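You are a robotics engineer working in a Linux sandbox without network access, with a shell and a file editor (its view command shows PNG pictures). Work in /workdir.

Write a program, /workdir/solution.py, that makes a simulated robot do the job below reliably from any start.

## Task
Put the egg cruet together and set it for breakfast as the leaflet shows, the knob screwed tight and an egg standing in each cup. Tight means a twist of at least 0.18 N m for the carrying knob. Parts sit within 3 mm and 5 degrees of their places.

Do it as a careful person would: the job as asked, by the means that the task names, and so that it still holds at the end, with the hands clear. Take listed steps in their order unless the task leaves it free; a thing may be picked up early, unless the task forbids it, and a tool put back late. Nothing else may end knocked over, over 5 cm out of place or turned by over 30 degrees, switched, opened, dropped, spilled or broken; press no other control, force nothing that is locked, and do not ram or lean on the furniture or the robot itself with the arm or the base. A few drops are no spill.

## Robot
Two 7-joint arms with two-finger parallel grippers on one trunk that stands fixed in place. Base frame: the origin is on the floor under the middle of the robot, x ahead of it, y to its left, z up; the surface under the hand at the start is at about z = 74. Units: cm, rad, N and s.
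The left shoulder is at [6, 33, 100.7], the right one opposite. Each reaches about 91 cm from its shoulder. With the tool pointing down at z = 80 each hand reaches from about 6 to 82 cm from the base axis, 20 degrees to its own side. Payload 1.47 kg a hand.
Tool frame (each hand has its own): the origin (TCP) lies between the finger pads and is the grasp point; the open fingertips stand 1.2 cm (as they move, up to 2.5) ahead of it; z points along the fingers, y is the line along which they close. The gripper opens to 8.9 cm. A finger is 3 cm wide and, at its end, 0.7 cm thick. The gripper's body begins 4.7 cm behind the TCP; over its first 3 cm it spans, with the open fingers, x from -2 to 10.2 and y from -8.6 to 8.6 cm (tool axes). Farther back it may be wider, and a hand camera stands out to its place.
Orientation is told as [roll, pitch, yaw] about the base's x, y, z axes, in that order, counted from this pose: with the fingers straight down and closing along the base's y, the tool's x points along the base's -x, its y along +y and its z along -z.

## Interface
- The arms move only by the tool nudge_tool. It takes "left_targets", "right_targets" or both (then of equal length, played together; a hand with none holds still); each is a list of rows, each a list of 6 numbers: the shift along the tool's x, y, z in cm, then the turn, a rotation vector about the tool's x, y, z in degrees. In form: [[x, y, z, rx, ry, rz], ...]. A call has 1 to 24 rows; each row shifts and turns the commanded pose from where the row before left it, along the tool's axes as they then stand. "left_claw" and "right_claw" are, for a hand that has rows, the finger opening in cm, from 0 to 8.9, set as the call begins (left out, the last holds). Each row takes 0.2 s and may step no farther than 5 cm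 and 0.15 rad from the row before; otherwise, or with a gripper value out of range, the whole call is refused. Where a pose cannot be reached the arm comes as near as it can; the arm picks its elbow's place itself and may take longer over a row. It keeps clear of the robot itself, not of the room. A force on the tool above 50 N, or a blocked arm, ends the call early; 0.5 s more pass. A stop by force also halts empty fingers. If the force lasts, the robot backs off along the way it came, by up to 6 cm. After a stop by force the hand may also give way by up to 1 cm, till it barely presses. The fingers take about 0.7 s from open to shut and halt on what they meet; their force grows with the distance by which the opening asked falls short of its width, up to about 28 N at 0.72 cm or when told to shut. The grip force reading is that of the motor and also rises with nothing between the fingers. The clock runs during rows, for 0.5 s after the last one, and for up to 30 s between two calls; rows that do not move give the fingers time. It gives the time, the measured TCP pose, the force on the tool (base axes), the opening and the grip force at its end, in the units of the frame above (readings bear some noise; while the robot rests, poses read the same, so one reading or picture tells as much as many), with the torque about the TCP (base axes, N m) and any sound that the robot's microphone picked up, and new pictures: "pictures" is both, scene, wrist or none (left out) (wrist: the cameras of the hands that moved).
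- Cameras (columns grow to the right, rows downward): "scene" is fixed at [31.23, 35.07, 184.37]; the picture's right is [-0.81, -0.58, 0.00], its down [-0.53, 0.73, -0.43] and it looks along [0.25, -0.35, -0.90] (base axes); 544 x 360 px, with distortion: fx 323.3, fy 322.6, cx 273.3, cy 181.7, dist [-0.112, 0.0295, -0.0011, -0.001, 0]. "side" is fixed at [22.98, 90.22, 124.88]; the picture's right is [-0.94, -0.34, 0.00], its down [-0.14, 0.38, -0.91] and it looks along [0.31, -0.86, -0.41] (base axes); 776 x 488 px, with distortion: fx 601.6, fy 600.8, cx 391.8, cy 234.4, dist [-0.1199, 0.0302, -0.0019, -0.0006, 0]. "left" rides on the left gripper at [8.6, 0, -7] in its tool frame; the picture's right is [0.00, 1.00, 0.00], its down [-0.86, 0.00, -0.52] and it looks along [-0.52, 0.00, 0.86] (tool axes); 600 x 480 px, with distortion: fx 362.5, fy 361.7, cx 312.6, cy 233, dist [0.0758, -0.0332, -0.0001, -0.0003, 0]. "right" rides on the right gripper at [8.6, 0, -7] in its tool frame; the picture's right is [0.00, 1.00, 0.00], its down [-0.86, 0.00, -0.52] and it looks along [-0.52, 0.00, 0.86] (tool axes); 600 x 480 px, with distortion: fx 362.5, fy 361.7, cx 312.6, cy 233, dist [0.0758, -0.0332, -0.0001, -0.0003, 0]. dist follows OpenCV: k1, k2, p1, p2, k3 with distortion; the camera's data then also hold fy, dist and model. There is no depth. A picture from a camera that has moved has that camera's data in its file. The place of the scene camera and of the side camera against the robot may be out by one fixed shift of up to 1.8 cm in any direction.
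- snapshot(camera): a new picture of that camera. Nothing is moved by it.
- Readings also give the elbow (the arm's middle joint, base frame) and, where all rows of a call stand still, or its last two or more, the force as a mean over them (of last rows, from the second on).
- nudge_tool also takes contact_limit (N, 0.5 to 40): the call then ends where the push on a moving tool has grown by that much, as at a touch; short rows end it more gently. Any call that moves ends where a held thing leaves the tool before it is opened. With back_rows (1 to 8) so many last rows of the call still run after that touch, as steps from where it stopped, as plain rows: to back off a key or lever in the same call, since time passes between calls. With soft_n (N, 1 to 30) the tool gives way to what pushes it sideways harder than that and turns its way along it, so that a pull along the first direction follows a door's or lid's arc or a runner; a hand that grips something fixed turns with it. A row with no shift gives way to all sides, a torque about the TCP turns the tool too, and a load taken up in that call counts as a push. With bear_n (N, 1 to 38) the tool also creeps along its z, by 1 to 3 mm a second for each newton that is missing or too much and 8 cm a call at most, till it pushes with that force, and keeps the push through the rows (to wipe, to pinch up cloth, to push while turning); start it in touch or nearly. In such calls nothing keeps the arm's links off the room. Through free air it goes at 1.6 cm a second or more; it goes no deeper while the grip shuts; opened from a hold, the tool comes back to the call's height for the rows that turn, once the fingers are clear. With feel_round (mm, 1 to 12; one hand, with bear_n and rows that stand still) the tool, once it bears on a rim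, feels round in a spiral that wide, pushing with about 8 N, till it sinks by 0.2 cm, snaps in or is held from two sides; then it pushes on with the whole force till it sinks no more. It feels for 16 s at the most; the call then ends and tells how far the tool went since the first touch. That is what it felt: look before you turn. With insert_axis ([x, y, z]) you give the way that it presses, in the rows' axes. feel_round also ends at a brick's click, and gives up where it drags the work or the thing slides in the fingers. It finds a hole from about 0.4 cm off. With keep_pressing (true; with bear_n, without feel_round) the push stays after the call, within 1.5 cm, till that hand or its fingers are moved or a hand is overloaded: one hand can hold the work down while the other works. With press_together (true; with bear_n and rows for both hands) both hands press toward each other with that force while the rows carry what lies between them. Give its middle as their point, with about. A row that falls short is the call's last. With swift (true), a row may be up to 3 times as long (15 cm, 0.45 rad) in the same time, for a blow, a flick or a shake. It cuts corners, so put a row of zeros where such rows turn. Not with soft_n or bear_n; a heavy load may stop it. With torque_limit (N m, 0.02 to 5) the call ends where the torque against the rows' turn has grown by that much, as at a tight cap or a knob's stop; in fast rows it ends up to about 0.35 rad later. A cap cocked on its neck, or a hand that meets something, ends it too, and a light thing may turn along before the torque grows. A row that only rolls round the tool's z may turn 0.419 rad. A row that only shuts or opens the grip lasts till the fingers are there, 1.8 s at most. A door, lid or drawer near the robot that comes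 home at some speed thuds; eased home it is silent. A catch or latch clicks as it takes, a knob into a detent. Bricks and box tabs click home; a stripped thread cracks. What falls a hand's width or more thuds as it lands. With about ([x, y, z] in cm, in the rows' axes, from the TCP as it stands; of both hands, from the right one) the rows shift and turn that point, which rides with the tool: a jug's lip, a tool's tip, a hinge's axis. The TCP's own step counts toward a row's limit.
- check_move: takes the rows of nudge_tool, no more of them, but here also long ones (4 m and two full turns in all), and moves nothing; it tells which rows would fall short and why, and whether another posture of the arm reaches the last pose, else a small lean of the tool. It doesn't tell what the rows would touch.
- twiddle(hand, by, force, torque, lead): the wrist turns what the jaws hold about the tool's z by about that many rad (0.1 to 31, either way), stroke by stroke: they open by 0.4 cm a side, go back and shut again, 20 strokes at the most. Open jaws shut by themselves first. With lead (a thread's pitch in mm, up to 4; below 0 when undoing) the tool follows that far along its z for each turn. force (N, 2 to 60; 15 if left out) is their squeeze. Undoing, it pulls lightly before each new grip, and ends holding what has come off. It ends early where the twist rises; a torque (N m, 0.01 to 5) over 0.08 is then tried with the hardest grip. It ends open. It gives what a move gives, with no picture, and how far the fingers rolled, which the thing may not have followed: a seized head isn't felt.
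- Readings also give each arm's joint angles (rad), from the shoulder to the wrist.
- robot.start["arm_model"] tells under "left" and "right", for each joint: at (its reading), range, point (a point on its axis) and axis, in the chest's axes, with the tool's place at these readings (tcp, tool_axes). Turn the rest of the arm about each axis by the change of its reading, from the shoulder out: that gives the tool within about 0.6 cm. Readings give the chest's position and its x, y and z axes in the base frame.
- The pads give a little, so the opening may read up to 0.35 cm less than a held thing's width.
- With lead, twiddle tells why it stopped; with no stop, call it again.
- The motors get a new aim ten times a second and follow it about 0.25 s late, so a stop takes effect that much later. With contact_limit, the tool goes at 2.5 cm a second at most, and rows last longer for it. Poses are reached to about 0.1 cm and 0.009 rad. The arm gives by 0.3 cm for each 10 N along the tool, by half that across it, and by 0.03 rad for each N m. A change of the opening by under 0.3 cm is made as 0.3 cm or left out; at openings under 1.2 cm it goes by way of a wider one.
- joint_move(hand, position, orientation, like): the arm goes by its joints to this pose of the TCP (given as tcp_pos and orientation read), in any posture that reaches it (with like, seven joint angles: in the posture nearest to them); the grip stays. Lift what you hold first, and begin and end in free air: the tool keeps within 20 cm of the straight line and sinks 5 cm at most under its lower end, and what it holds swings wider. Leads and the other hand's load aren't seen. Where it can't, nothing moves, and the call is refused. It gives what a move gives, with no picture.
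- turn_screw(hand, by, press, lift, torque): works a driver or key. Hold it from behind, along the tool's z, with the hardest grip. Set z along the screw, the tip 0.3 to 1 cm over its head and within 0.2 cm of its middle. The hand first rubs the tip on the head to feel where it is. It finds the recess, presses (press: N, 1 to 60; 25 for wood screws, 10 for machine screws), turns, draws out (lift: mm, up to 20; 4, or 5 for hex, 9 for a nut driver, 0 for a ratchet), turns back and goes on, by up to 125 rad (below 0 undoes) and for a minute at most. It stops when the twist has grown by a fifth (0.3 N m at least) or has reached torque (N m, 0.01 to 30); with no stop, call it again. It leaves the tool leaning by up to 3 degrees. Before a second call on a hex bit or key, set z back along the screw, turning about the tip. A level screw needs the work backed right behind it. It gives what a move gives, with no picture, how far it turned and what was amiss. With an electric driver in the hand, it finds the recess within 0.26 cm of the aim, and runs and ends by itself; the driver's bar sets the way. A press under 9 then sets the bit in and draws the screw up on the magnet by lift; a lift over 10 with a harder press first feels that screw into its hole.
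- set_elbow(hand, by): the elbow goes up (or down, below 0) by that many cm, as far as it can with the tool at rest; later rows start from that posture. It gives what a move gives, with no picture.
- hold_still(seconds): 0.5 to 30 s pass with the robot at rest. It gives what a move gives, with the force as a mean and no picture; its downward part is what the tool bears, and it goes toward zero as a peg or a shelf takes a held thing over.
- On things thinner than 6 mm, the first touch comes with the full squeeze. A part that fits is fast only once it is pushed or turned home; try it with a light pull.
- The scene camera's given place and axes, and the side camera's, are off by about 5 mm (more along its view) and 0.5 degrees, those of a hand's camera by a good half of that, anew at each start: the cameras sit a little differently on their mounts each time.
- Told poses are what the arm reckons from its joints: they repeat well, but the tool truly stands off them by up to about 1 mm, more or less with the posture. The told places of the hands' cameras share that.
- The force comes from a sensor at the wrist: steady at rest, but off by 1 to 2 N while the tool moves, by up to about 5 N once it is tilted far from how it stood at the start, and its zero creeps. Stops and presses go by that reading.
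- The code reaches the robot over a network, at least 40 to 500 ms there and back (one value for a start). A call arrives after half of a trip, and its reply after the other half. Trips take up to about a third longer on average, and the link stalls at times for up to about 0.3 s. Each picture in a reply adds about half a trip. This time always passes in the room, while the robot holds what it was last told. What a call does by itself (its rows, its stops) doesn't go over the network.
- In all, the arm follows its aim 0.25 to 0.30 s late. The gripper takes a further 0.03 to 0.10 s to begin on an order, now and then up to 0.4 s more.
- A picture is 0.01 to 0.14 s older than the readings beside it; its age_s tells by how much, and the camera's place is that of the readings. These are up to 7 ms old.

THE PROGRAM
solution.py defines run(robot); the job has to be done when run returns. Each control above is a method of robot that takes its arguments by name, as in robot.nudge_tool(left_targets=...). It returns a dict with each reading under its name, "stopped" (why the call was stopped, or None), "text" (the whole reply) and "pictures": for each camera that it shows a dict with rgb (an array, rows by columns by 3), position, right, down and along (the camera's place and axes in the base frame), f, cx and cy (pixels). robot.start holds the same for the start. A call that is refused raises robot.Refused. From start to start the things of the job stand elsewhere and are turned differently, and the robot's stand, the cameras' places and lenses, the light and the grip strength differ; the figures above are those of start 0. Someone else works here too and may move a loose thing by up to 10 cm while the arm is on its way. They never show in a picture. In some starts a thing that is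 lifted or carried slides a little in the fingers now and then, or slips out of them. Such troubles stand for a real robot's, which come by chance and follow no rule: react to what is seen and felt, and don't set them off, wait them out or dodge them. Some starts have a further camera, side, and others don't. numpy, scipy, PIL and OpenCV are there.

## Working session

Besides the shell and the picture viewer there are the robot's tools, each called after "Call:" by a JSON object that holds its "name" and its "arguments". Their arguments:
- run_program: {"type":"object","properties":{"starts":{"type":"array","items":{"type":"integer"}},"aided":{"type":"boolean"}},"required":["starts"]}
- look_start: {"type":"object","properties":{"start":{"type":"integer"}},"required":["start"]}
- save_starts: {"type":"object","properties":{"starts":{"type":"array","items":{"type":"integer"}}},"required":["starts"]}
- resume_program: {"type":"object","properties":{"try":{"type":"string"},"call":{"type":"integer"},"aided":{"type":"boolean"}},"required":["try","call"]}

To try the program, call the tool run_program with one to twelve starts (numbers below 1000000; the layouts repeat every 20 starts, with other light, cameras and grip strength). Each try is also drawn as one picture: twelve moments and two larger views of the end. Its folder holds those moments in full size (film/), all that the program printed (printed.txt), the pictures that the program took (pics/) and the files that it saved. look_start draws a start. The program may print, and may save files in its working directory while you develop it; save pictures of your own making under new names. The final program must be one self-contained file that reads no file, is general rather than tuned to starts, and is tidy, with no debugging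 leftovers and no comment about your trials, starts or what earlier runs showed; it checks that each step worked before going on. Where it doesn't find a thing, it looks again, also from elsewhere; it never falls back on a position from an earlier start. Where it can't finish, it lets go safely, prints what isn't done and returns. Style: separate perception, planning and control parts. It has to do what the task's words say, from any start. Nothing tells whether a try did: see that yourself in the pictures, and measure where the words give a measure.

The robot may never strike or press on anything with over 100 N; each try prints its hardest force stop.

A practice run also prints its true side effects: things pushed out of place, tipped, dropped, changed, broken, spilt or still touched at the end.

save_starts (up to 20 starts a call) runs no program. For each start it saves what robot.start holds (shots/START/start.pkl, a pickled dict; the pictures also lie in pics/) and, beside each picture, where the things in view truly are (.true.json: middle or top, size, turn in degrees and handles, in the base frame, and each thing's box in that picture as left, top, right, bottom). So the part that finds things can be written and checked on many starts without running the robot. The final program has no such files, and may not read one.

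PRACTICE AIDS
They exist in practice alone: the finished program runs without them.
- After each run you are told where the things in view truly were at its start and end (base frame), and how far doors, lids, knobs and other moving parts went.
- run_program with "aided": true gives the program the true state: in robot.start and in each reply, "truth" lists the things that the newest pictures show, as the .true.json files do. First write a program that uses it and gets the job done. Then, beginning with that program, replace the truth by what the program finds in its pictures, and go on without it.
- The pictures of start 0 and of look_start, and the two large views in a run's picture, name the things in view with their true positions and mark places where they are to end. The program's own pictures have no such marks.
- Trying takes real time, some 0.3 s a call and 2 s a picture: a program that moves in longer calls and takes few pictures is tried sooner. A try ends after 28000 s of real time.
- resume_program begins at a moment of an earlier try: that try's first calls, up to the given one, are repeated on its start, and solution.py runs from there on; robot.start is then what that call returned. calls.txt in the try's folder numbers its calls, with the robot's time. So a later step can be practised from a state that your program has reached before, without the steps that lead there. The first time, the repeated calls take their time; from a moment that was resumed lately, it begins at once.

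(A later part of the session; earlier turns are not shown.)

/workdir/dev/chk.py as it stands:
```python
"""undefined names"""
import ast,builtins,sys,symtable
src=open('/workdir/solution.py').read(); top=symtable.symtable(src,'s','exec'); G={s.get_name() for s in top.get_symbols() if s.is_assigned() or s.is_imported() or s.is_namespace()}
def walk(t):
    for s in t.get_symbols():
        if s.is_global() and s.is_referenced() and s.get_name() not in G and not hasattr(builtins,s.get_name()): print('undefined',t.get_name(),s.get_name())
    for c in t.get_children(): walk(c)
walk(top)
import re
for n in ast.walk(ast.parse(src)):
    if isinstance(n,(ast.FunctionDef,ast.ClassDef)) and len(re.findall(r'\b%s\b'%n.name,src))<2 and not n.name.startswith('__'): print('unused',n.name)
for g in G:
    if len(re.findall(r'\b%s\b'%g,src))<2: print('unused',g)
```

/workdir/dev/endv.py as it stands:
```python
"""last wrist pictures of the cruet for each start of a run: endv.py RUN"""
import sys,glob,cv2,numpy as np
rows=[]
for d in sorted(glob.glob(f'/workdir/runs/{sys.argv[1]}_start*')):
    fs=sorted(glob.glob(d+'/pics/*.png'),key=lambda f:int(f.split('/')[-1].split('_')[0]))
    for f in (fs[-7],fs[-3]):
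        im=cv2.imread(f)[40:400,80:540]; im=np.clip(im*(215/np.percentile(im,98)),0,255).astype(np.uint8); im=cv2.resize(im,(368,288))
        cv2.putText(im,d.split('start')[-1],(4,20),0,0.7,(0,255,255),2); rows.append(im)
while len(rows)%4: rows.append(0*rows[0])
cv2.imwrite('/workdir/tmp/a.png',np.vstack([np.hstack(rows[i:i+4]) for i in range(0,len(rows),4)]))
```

View /workdir/runs/055_start163/film.png

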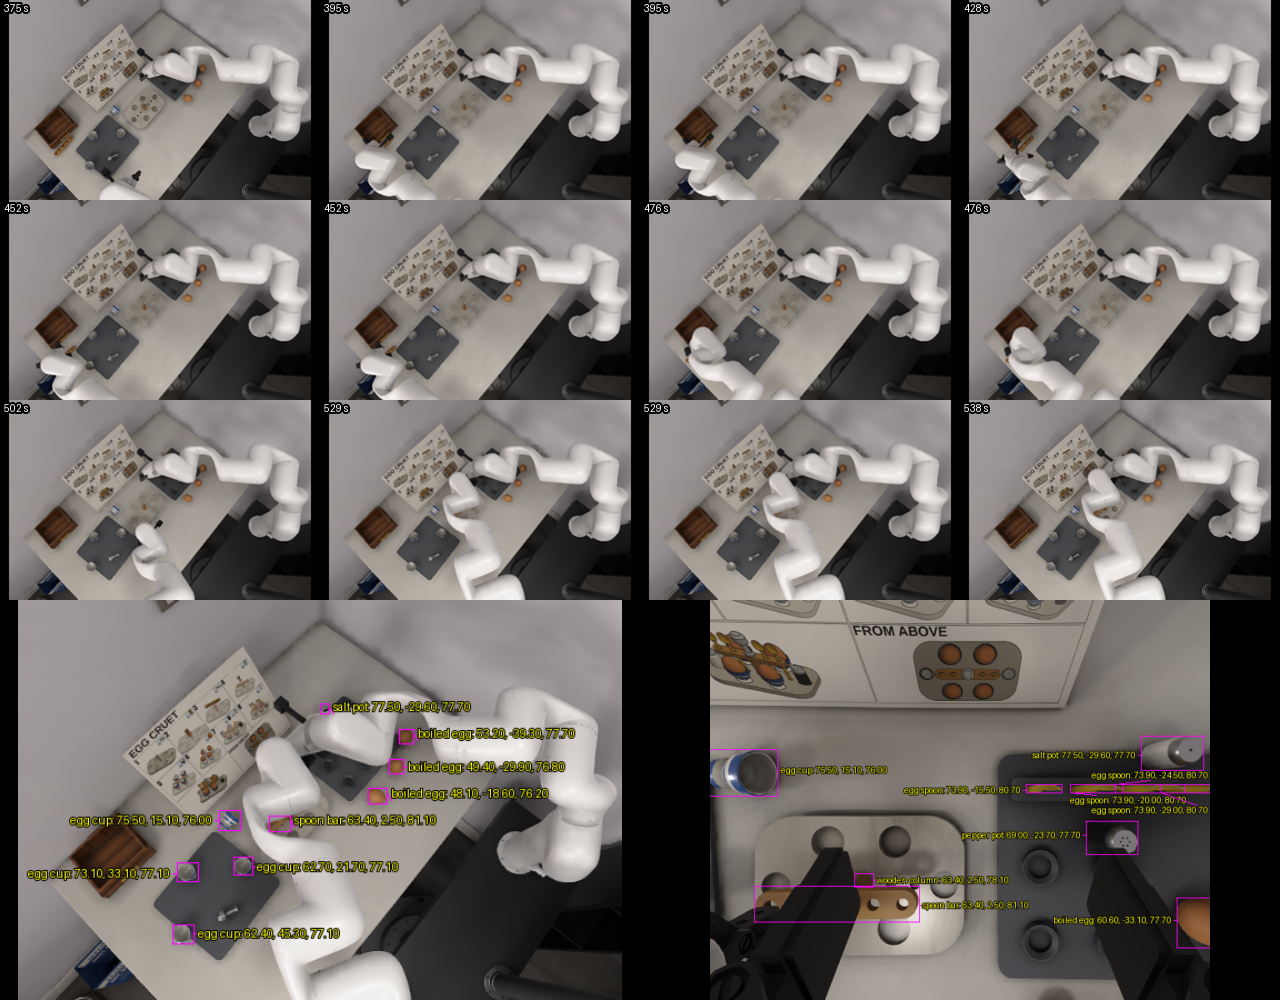

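Call:
{"name": "run_program", "arguments": {"starts": [168,169,170,171,172,174]}}

```text
start 168: the program ran to its end; ended at 1653 s after 714 calls; force stops 0; side effects: none; picture: runs/056_start168/film.png
truly, at the start (base frame, cm): wooden column middle [37.6, 19.4, 76.4], turned 26.0 degrees; spoon bar middle [72.5, 33.5, 75.4], turned -75.0 degrees; egg cup middle [53.1, 34.8, 77.1], turned -88.0 degrees; boiled egg middle [41.9, -25.6, 76.8], turned 55.0 degrees; egg cup middle [72.2, 15.5, 77.1], turned 115.0 degrees; boiled egg middle [42.7, -34.0, 76.2], turned -80.0 degrees; egg cup middle [62.2, 37.4, 77.1], turned -129.0 degrees; boiled egg middle [54.4, -35.7, 77.7], turned 26.0 degrees; egg cup middle [64.0, 27.1, 77.1], turned 136.0 degrees; boiled egg middle [78.6, -40.1, 76.2], turned -58.0 degrees; egg spoon middle [68.9, -20.5, 80.7], turned -90.0 degrees; egg spoon middle [68.9, -25.0, 80.7], turned -90.0 degrees; egg spoon middle [68.9, -29.5, 80.7], turned -90.0 degrees; egg spoon middle [68.9, -34.0, 80.7], turned -90.0 degrees; salt pot middle [62.6, -33.2, 77.7], turned 112.0 degrees; pepper pot middle [59.4, -18.3, 77.7], turned -3.0 degrees
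truly, at the end (base frame, cm): wooden column middle [58.3, -2.5, 78.1], turned -37.0 degrees; spoon bar middle [58.4, -2.5, 81.1], turned -90.0 degrees; egg cup middle [63.2, -6.1, 77.1], turned -108.0 degrees; boiled egg middle [63.1, 1.2, 79.7], turned 55.0 degrees; egg cup middle [53.8, 1.2, 77.1], turned 109.0 degrees; boiled egg middle [53.7, -6.1, 79.7], turned -83.0 degrees; egg cup middle [63.1, 1.2, 77.1], turned -130.0 degrees; boiled egg middle [63.2, -6.1, 79.7], turned 24.0 degrees; egg cup middle [53.7, -6.1, 77.1], turned -35.0 degrees; boiled egg middle [53.7, 1.2, 79.7], turned -161.0 degrees; egg spoon middle [58.3, -5.6, 80.7], turned -90.0 degrees; egg spoon middle [58.4, 0.6, 80.7], turned -90.0 degrees; egg spoon middle [58.5, -8.3, 80.7], turned -89.0 degrees; egg spoon middle [58.4, 3.1, 80.7], turned 90.0 degrees; salt pot middle [58.4, 6.6, 77.7], turned -132.0 degrees; pepper pot middle [58.4, -11.5, 77.7], turned -111.0 degrees
the cruet is put together and set

start 169: the program ran to its end; ended at 1703 s after 686 calls; force stops 0; side effects: none; picture: runs/056_start169/film.png
truly, at the start (base frame, cm): wooden column middle [35.3, 35.0, 76.4], turned -22.0 degrees; spoon bar middle [54.3, 18.5, 75.4], turned 165.0 degrees; egg cup middle [54.4, 35.3, 77.1], turned -93.0 degrees; boiled egg middle [44.1, -21.6, 76.8], turned -32.0 degrees; egg cup middle [58.6, 26.5, 77.1], turned 36.0 degrees; boiled egg middle [45.0, -35.9, 76.8], turned 15.0 degrees; egg cup middle [67.3, 22.0, 77.1], turned -45.0 degrees; boiled egg middle [55.4, -24.9, 77.1], turned -56.0 degrees; egg cup middle [72.5, 43.5, 76.0], turned -45.0 degrees; boiled egg middle [64.2, -30.6, 77.7], turned 13.0 degrees; egg spoon middle [68.9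, -20.5, 80.7], turned -90.0 degrees; egg spoon middle [68.9, -25.0, 80.7], turned -90.0 degrees; egg spoon middle [68.9, -29.5, 80.7], turned -90.0 degrees; egg spoon middle [68.9, -34.0, 80.7], turned -90.0 degrees; salt pot middle [57.9, -41.2, 77.7], turned -114.0 degrees; pepper pot middle [69.9, -41.3, 77.7], turned -123.0 degrees
truly, at the end (base frame, cm): wooden column middle [58.4, -2.5, 78.1], turned 59.0 degrees; spoon bar middle [58.4, -2.5, 81.1], turned 90.0 degrees; egg cup middle [53.6, -6.1, 77.1], turned 88.0 degrees; boiled egg middle [63.1, 1.2, 79.7], turned -36.0 degrees; egg cup middle [63.1, -6.1, 77.1], turned 29.0 degrees; boiled egg middle [53.6, -6.1, 79.7], turned 15.0 degrees; egg cup middle [63.1, 1.2, 77.1], turned -27.0 degrees; boiled egg middle [53.8, 1.1, 79.7], turned -50.0 degrees; egg cup middle [53.8, 1.1, 77.1], turned -103.0 degrees; boiled egg middle [63.1, -6.1, 79.7], turned 17.0 degrees; egg spoon middle [58.5, -5.8, 80.7], turned -89.0 degrees; egg spoon middle [58.5, 0.6, 80.7], turned -89.0 degrees; egg spoon middle [58.3, -8.2, 80.7], turned -90.0 degrees; egg spoon middle [58.3, 3.4, 80.7], turned 91.0 degrees; salt pot middle [58.4, 6.6, 77.7], turned -11.0 degrees; pepper pot middle [58.4, -11.5, 77.7], turned 178.0 degrees
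the cruet is put together and set

start 170: the program ran to its end; ended at 1655 s after 701 calls; force stops 0; side effects: none; picture: runs/056_start170/film.png
truly, at the start (base frame, cm): wooden column middle [40.7, 31.4, 76.4], turned -19.0 degrees; spoon bar middle [72.4, 48.6, 75.2], turned -88.0 degrees; egg cup middle [53.1, 57.5, 76.0], turned 172.0 degrees; boiled egg middle [41.4, -22.5, 76.2], turned 59.0 degrees; egg cup middle [54.2, 39.2, 77.1], turned -167.0 degrees; boiled egg middle [44.5, 1.9, 76.8], turned 179.0 degrees; egg cup middle [61.2, 45.2, 77.1], turned -169.0 degrees; boiled egg middle [60.3, -5.9, 77.7], turned 35.0 degrees; egg cup middle [62.0, 33.5, 77.1], turned 91.0 degrees; boiled egg middle [60.7, -18.1, 77.7], turned 178.0 degrees; egg spoon middle [65.2, -5.2, 80.7], turned -85.0 degrees; egg spoon middle [65.6, -9.7, 80.7], turned -85.0 degrees; egg spoon middle [66.0, -14.1, 80.7], turned -85.0 degrees; egg spoon middle [66.4, -18.6, 80.7], turned -85.0 degrees; salt pot middle [63.7, -24.3, 77.7], turned -37.0 degrees; pepper pot middle [64.3, -33.2, 75.4], turned -177.0 degrees
truly, at the end (base frame, cm): wooden column middle [58.3, 12.6, 78.1], turned -17.0 degrees; spoon bar middle [58.4, 12.5, 81.1], turned 90.0 degrees; egg cup middle [53.7, 16.1, 77.1], turned 60.0 degrees; boiled egg middle [53.7, 16.2, 79.7], turned -93.0 degrees; egg cup middle [63.2, 8.9, 77.1], turned -169.0 degrees; boiled egg middle [63.2, 8.9, 79.7], turned -156.0 degrees; egg cup middle [53.7, 9.0, 77.1], turned 18.0 degrees; boiled egg middle [63.2, 16.1, 79.7], turned 47.0 degrees; egg cup middle [63.1, 16.1, 77.1], turned 106.0 degrees; boiled egg middle [53.7, 9.0, 79.7], turned -175.0 degrees; egg spoon middle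 [58.3, 15.6, 80.7], turned -89.0 degrees; egg spoon middle [58.5, 6.7, 80.7], turned -90.0 degrees; egg spoon middle [58.2, 9.3, 80.7], turned 91.0 degrees; egg spoon middle [58.3, 18.3, 80.7], turned 91.0 degrees; salt pot middle [58.3, 21.5, 77.7], turned 19.0 degrees; pepper pot middle [58.4, 3.4, 77.7], turned 41.0 degrees
the cruet is put together and set

start 171: the program ran to its end; ended at 1668 s after 706 calls; force stops 0; side effects: none; picture: runs/056_start171/film.png
truly, at the start (base frame, cm): wooden column middle [32.0, 32.5, 76.4], turned -71.0 degrees; spoon bar middle [71.6, 50.5, 75.3], turned 69.0 degrees; egg cup middle [57.0, 40.6, 77.1], turned 64.0 degrees; boiled egg middle [44.4, -24.2, 76.3], turned -73.0 degrees; egg cup middle [52.6, 32.6, 77.1], turned -174.0 degrees; boiled egg middle [44.8, -13.7, 76.8], turned 39.0 degrees; egg cup middle [62.2, 54.1, 76.1], turned 11.0 degrees; boiled egg middle [61.5, -7.7, 77.7], turned 11.0 degrees; egg cup middle [64.8, 35.1, 77.1], turned 151.0 degrees; boiled egg middle [65.7, -29.3, 77.7], turned 2.0 degrees; egg spoon middle [68.9, -10.5, 80.7], turned -90.0 degrees; egg spoon middle [68.9, -15.0, 80.7], turned -90.0 degrees; egg spoon middle [68.9, -19.5, 80.7], turned -90.0 degrees; egg spoon middle [68.9, -24.0, 80.7], turned -90.0 degrees; salt pot middle [76.1, -13.1, 76.7], turned -111.0 degrees; pepper pot middle [75.9, -8.3, 76.6], turned -175.0 degrees
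truly, at the end (base frame, cm): wooden column middle [58.5, 7.5, 78.1], turned -161.0 degrees; spoon bar middle [58.4, 7.5, 81.1], turned -90.0 degrees; egg cup middle [63.1, 11.1, 77.1], turned 45.0 degrees; boiled egg middle [53.9, 11.1, 79.7], turned 135.0 degrees; egg cup middle [53.7, 4.0, 77.1], turned 15.0 degrees; boiled egg middle [63.2, 3.9, 79.7], turned 16.0 degrees; egg cup middle [53.8, 11.1, 77.1], turned -76.0 degrees; boiled egg middle [63.1, 11.1, 79.7], turned 169.0 degrees; egg cup middle [63.2, 3.9, 77.1], turned 145.0 degrees; boiled egg middle [53.8, 4.0, 79.7], turned -16.0 degrees; egg spoon middle [58.5, 13.1, 80.7], turned -94.0 degrees; egg spoon middle [58.5, 4.3, 80.7], turned -90.0 degrees; egg spoon middle [58.5, 10.6, 80.7], turned 90.0 degrees; egg spoon middle [58.4, 1.7, 80.7], turned -90.0 degrees; salt pot middle [58.4, 16.5, 77.7], turned 127.0 degrees; pepper pot middle [58.4, -1.5, 77.7], turned -55.0 degrees
the cruet is put together and set

start 172: the program ran to its end; ended at 1757 s after 769 calls; force stops 0; side effects: none; picture: runs/056_start172/film.png
truly, at the start (base frame, cm): wooden column middle [38.1, 23.2, 76.4], turned -176.0 degrees; spoon bar middle [76.0, 33.6, 75.4], turned 88.0 degrees; egg cup middle [59.3, 22.9, 77.1], turned -157.0 degrees; boiled egg middle [44.8, -17.0, 76.1], turned 39.0 degrees; egg cup middle [67.8, 18.0, 77.1], turned -179.0 degrees; boiled egg middle [51.2, -23.3, 76.8], turned 53.0 degrees; egg cup middle [59.2, 41.3, 77.1], turned -98.0 degrees; boiled egg middle [66.3, -21.0, 77.7], turned 70.0 degrees; egg cup middle [66.4, 36.0, 77.1], turned -10.0 degrees; boiled egg middle [76.8, -42.5, 76.1], turned 0.0 degrees; egg spoon middle [73.9, -14.9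, 80.7], turned -87.0 degrees; egg spoon middle [74.2, -19.4, 80.7], turned -87.0 degrees; egg spoon middle [74.4, -23.9, 80.7], turned -87.0 degrees; egg spoon middle [74.7, -28.4, 80.7], turned -87.0 degrees; salt pot middle [63.5, -14.0, 77.7], turned -29.0 degrees; pepper pot middle [63.2, -34.9, 77.7], turned -160.0 degrees
truly, at the end (base frame, cm): wooden column middle [63.3, 2.6, 78.1], turned -73.0 degrees; spoon bar middle [63.4, 2.6, 81.1], turned 90.0 degrees; egg cup middle [58.7, 6.2, 77.1], turned -140.0 degrees; boiled egg middle [58.7, -1.0, 79.7], turned -157.0 degrees; egg cup middle [68.1, -1.1, 77.1], turned -176.0 degrees; boiled egg middle [68.2, -1.1, 79.7], turned -144.0 degrees; egg cup middle [68.2, 6.1, 77.1], turned -105.0 degrees; boiled egg middle [68.2, 6.1, 79.7], turned 64.0 degrees; egg cup middle [58.7, -1.0, 77.1], turned -177.0 degrees; boiled egg middle [58.7, 6.2, 79.7], turned -39.0 degrees; egg spoon middle [63.5, 8.4, 80.7], turned -93.0 degrees; egg spoon middle [63.4, -3.3, 80.7], turned -90.0 degrees; egg spoon middle [63.4, 5.9, 80.7], turned -91.0 degrees; egg spoon middle [63.3, -0.7, 80.7], turned 90.0 degrees; salt pot middle [63.4, 11.5, 77.7], turned -74.0 degrees; pepper pot middle [63.4, -6.4, 77.7], turned 110.0 degrees
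the cruet is put together and set

start 174: the program ran to its end; ended at 2008 s after 825 calls; force stops 0; side effects: none; picture: runs/056_start174/film.png
truly, at the start (base frame, cm): wooden column middle [43.8, 42.0, 76.4], turned 158.0 degrees; spoon bar middle [72.0, 31.9, 75.4], turned -150.0 degrees; egg cup middle [77.6, 43.8, 76.0], turned -46.0 degrees; boiled egg middle [45.3, -32.1, 76.8], turned -84.0 degrees; egg cup middle [57.5, 28.2, 77.1], turned 42.0 degrees; boiled egg middle [42.7, -24.9, 76.1], turned 85.0 degrees; egg cup middle [53.7, 36.3, 77.1], turned 86.0 degrees; boiled egg middle [59.1, -10.6, 76.8], turned -147.0 degrees; egg cup middle [57.3, 18.9, 77.1], turned -91.0 degrees; boiled egg middle [60.4, -25.0, 77.9], turned -90.0 degrees; egg spoon middle [68.9, -15.5, 80.7], turned -90.0 degrees; egg spoon middle [68.9, -20.0, 80.7], turned -90.0 degrees; egg spoon middle [68.9, -24.5, 80.7], turned -90.0 degrees; egg spoon middle [68.9, -29.0, 80.7], turned -90.0 degrees; salt pot middle [71.1, -38.6, 77.7], turned 98.0 degrees; pepper pot middle [54.0, -38.7, 77.7], turned -27.0 degrees
truly, at the end (base frame, cm): wooden column middle [58.3, 2.5, 78.1], turned 148.0 degrees; spoon bar middle [58.4, 2.5, 81.1], turned 90.0 degrees; egg cup middle [53.8, 6.1, 77.1], turned -30.0 degrees; boiled egg middle [63.1, -1.1, 79.7], turned -96.0 degrees; egg cup middle [63.1, -1.1, 77.1], turned 30.0 degrees; boiled egg middle [53.8, 6.1, 79.7], turned 101.0 degrees; egg cup middle [63.1, 6.1, 77.1], turned 94.0 degrees; boiled egg middle [53.6, -1.1, 79.7], turned -72.0 degrees; egg cup middle [53.6, -1.1, 77.1], turned 100.0 degrees; boiled egg middle [63.1, 6.1, 79.7], turned -51.0 degrees; egg spoon middle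 [58.4, -0.7, 80.7], turned -89.0 degrees; egg spoon middle [58.5, 5.6, 80.7], turned -90.0 degrees; egg spoon middle [58.3, -3.2, 80.7], turned -90.0 degrees; egg spoon middle [58.3, 8.2, 80.7], turned 90.0 degrees; salt pot middle [58.4, 11.6, 77.7], turned -169.0 degrees; pepper pot middle [58.4, -6.5, 77.7], turned -113.0 degrees
setback: the cup is not where it was
the cruet is put together and set
```

```bash
cd /workdir/dev; python endv.py 056; cd ..; cmp solution.py runs/056_start174/solution.py && cmp solution.py runs/054_start161/solution.py && echo "same as run"; grep -n -i "dbg\|truth\|open(\|pickle\|TODO\|start [0-9]" solution.py; head -16 solution.py; (cd dev; python chk.py); cat runs/05[46]_start*/printed.txt | sort | uniq -c; for d in runs/05[46]_start*; do echo -n "$(basename $d):$(grep -c twiddle $d/calls.txt) "; done
```

```text
same as run
"""Assemble the egg cruet as its leaflet shows and set it for breakfast.

The file has five sections: geometry, the models of the things, perception, planning and
control; the job at the end ties them together. Lengths are in cm, poses are 4 x 4 matrices.
"""
from dataclasses import dataclass, field, replace
from functools import cached_property
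from itertools import islice

import cv2
import numpy as np
from scipy.spatial.transform import Rotation


# ======================================================================================
# Geometry
      1 setback: the cup is not where it was
     12 the cruet is put together and set
054_start161:3 054_start162:3 054_start163:3 054_start164:3 054_start165:3 054_start167:3 056_start168:3 056_start169:3 056_start170:3 056_start171:3 056_start172:3 056_start174:3 
```

View /workdir/tmp/a.png

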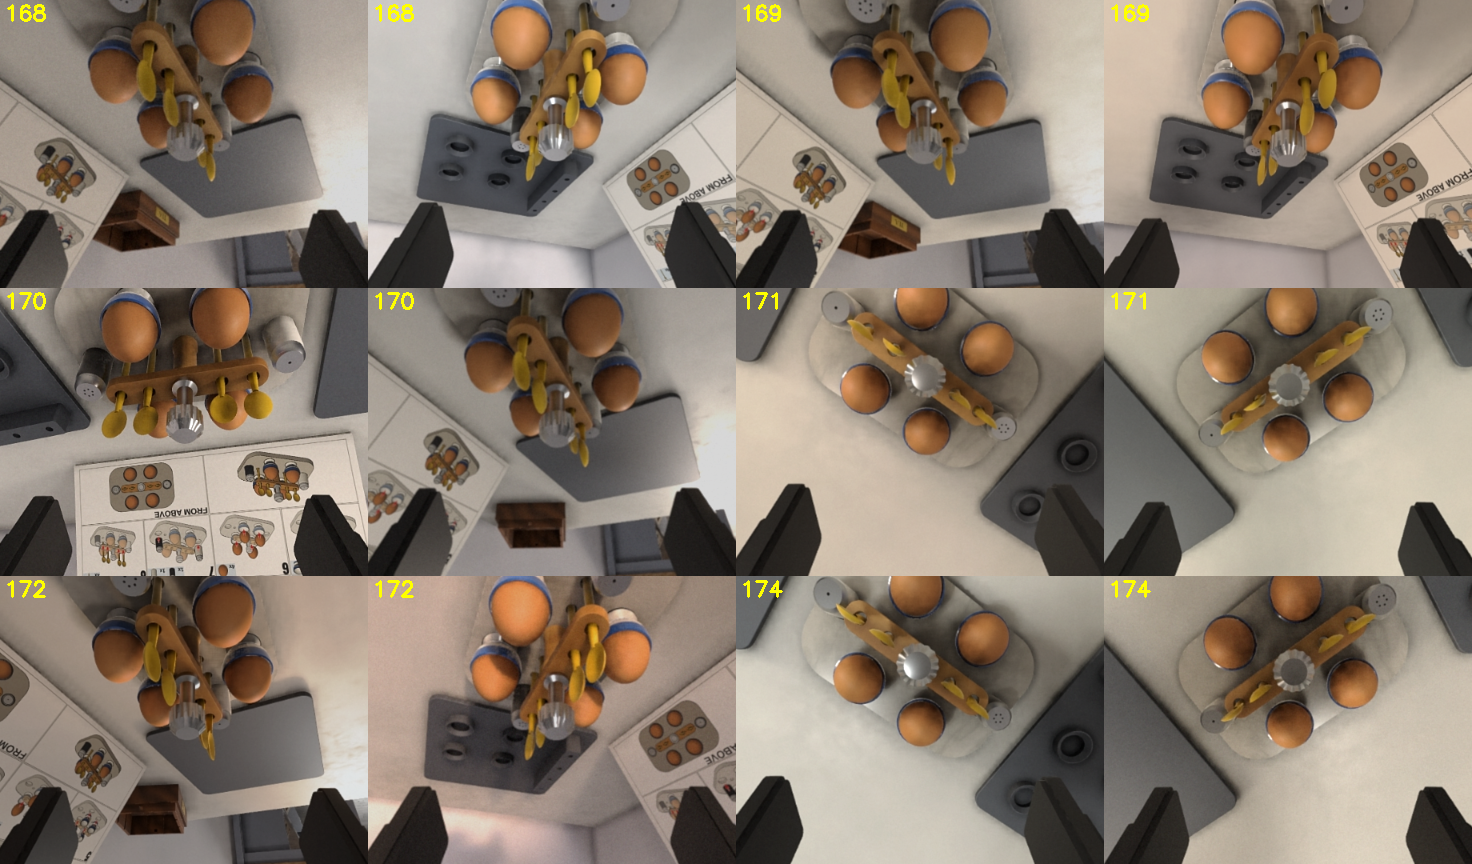

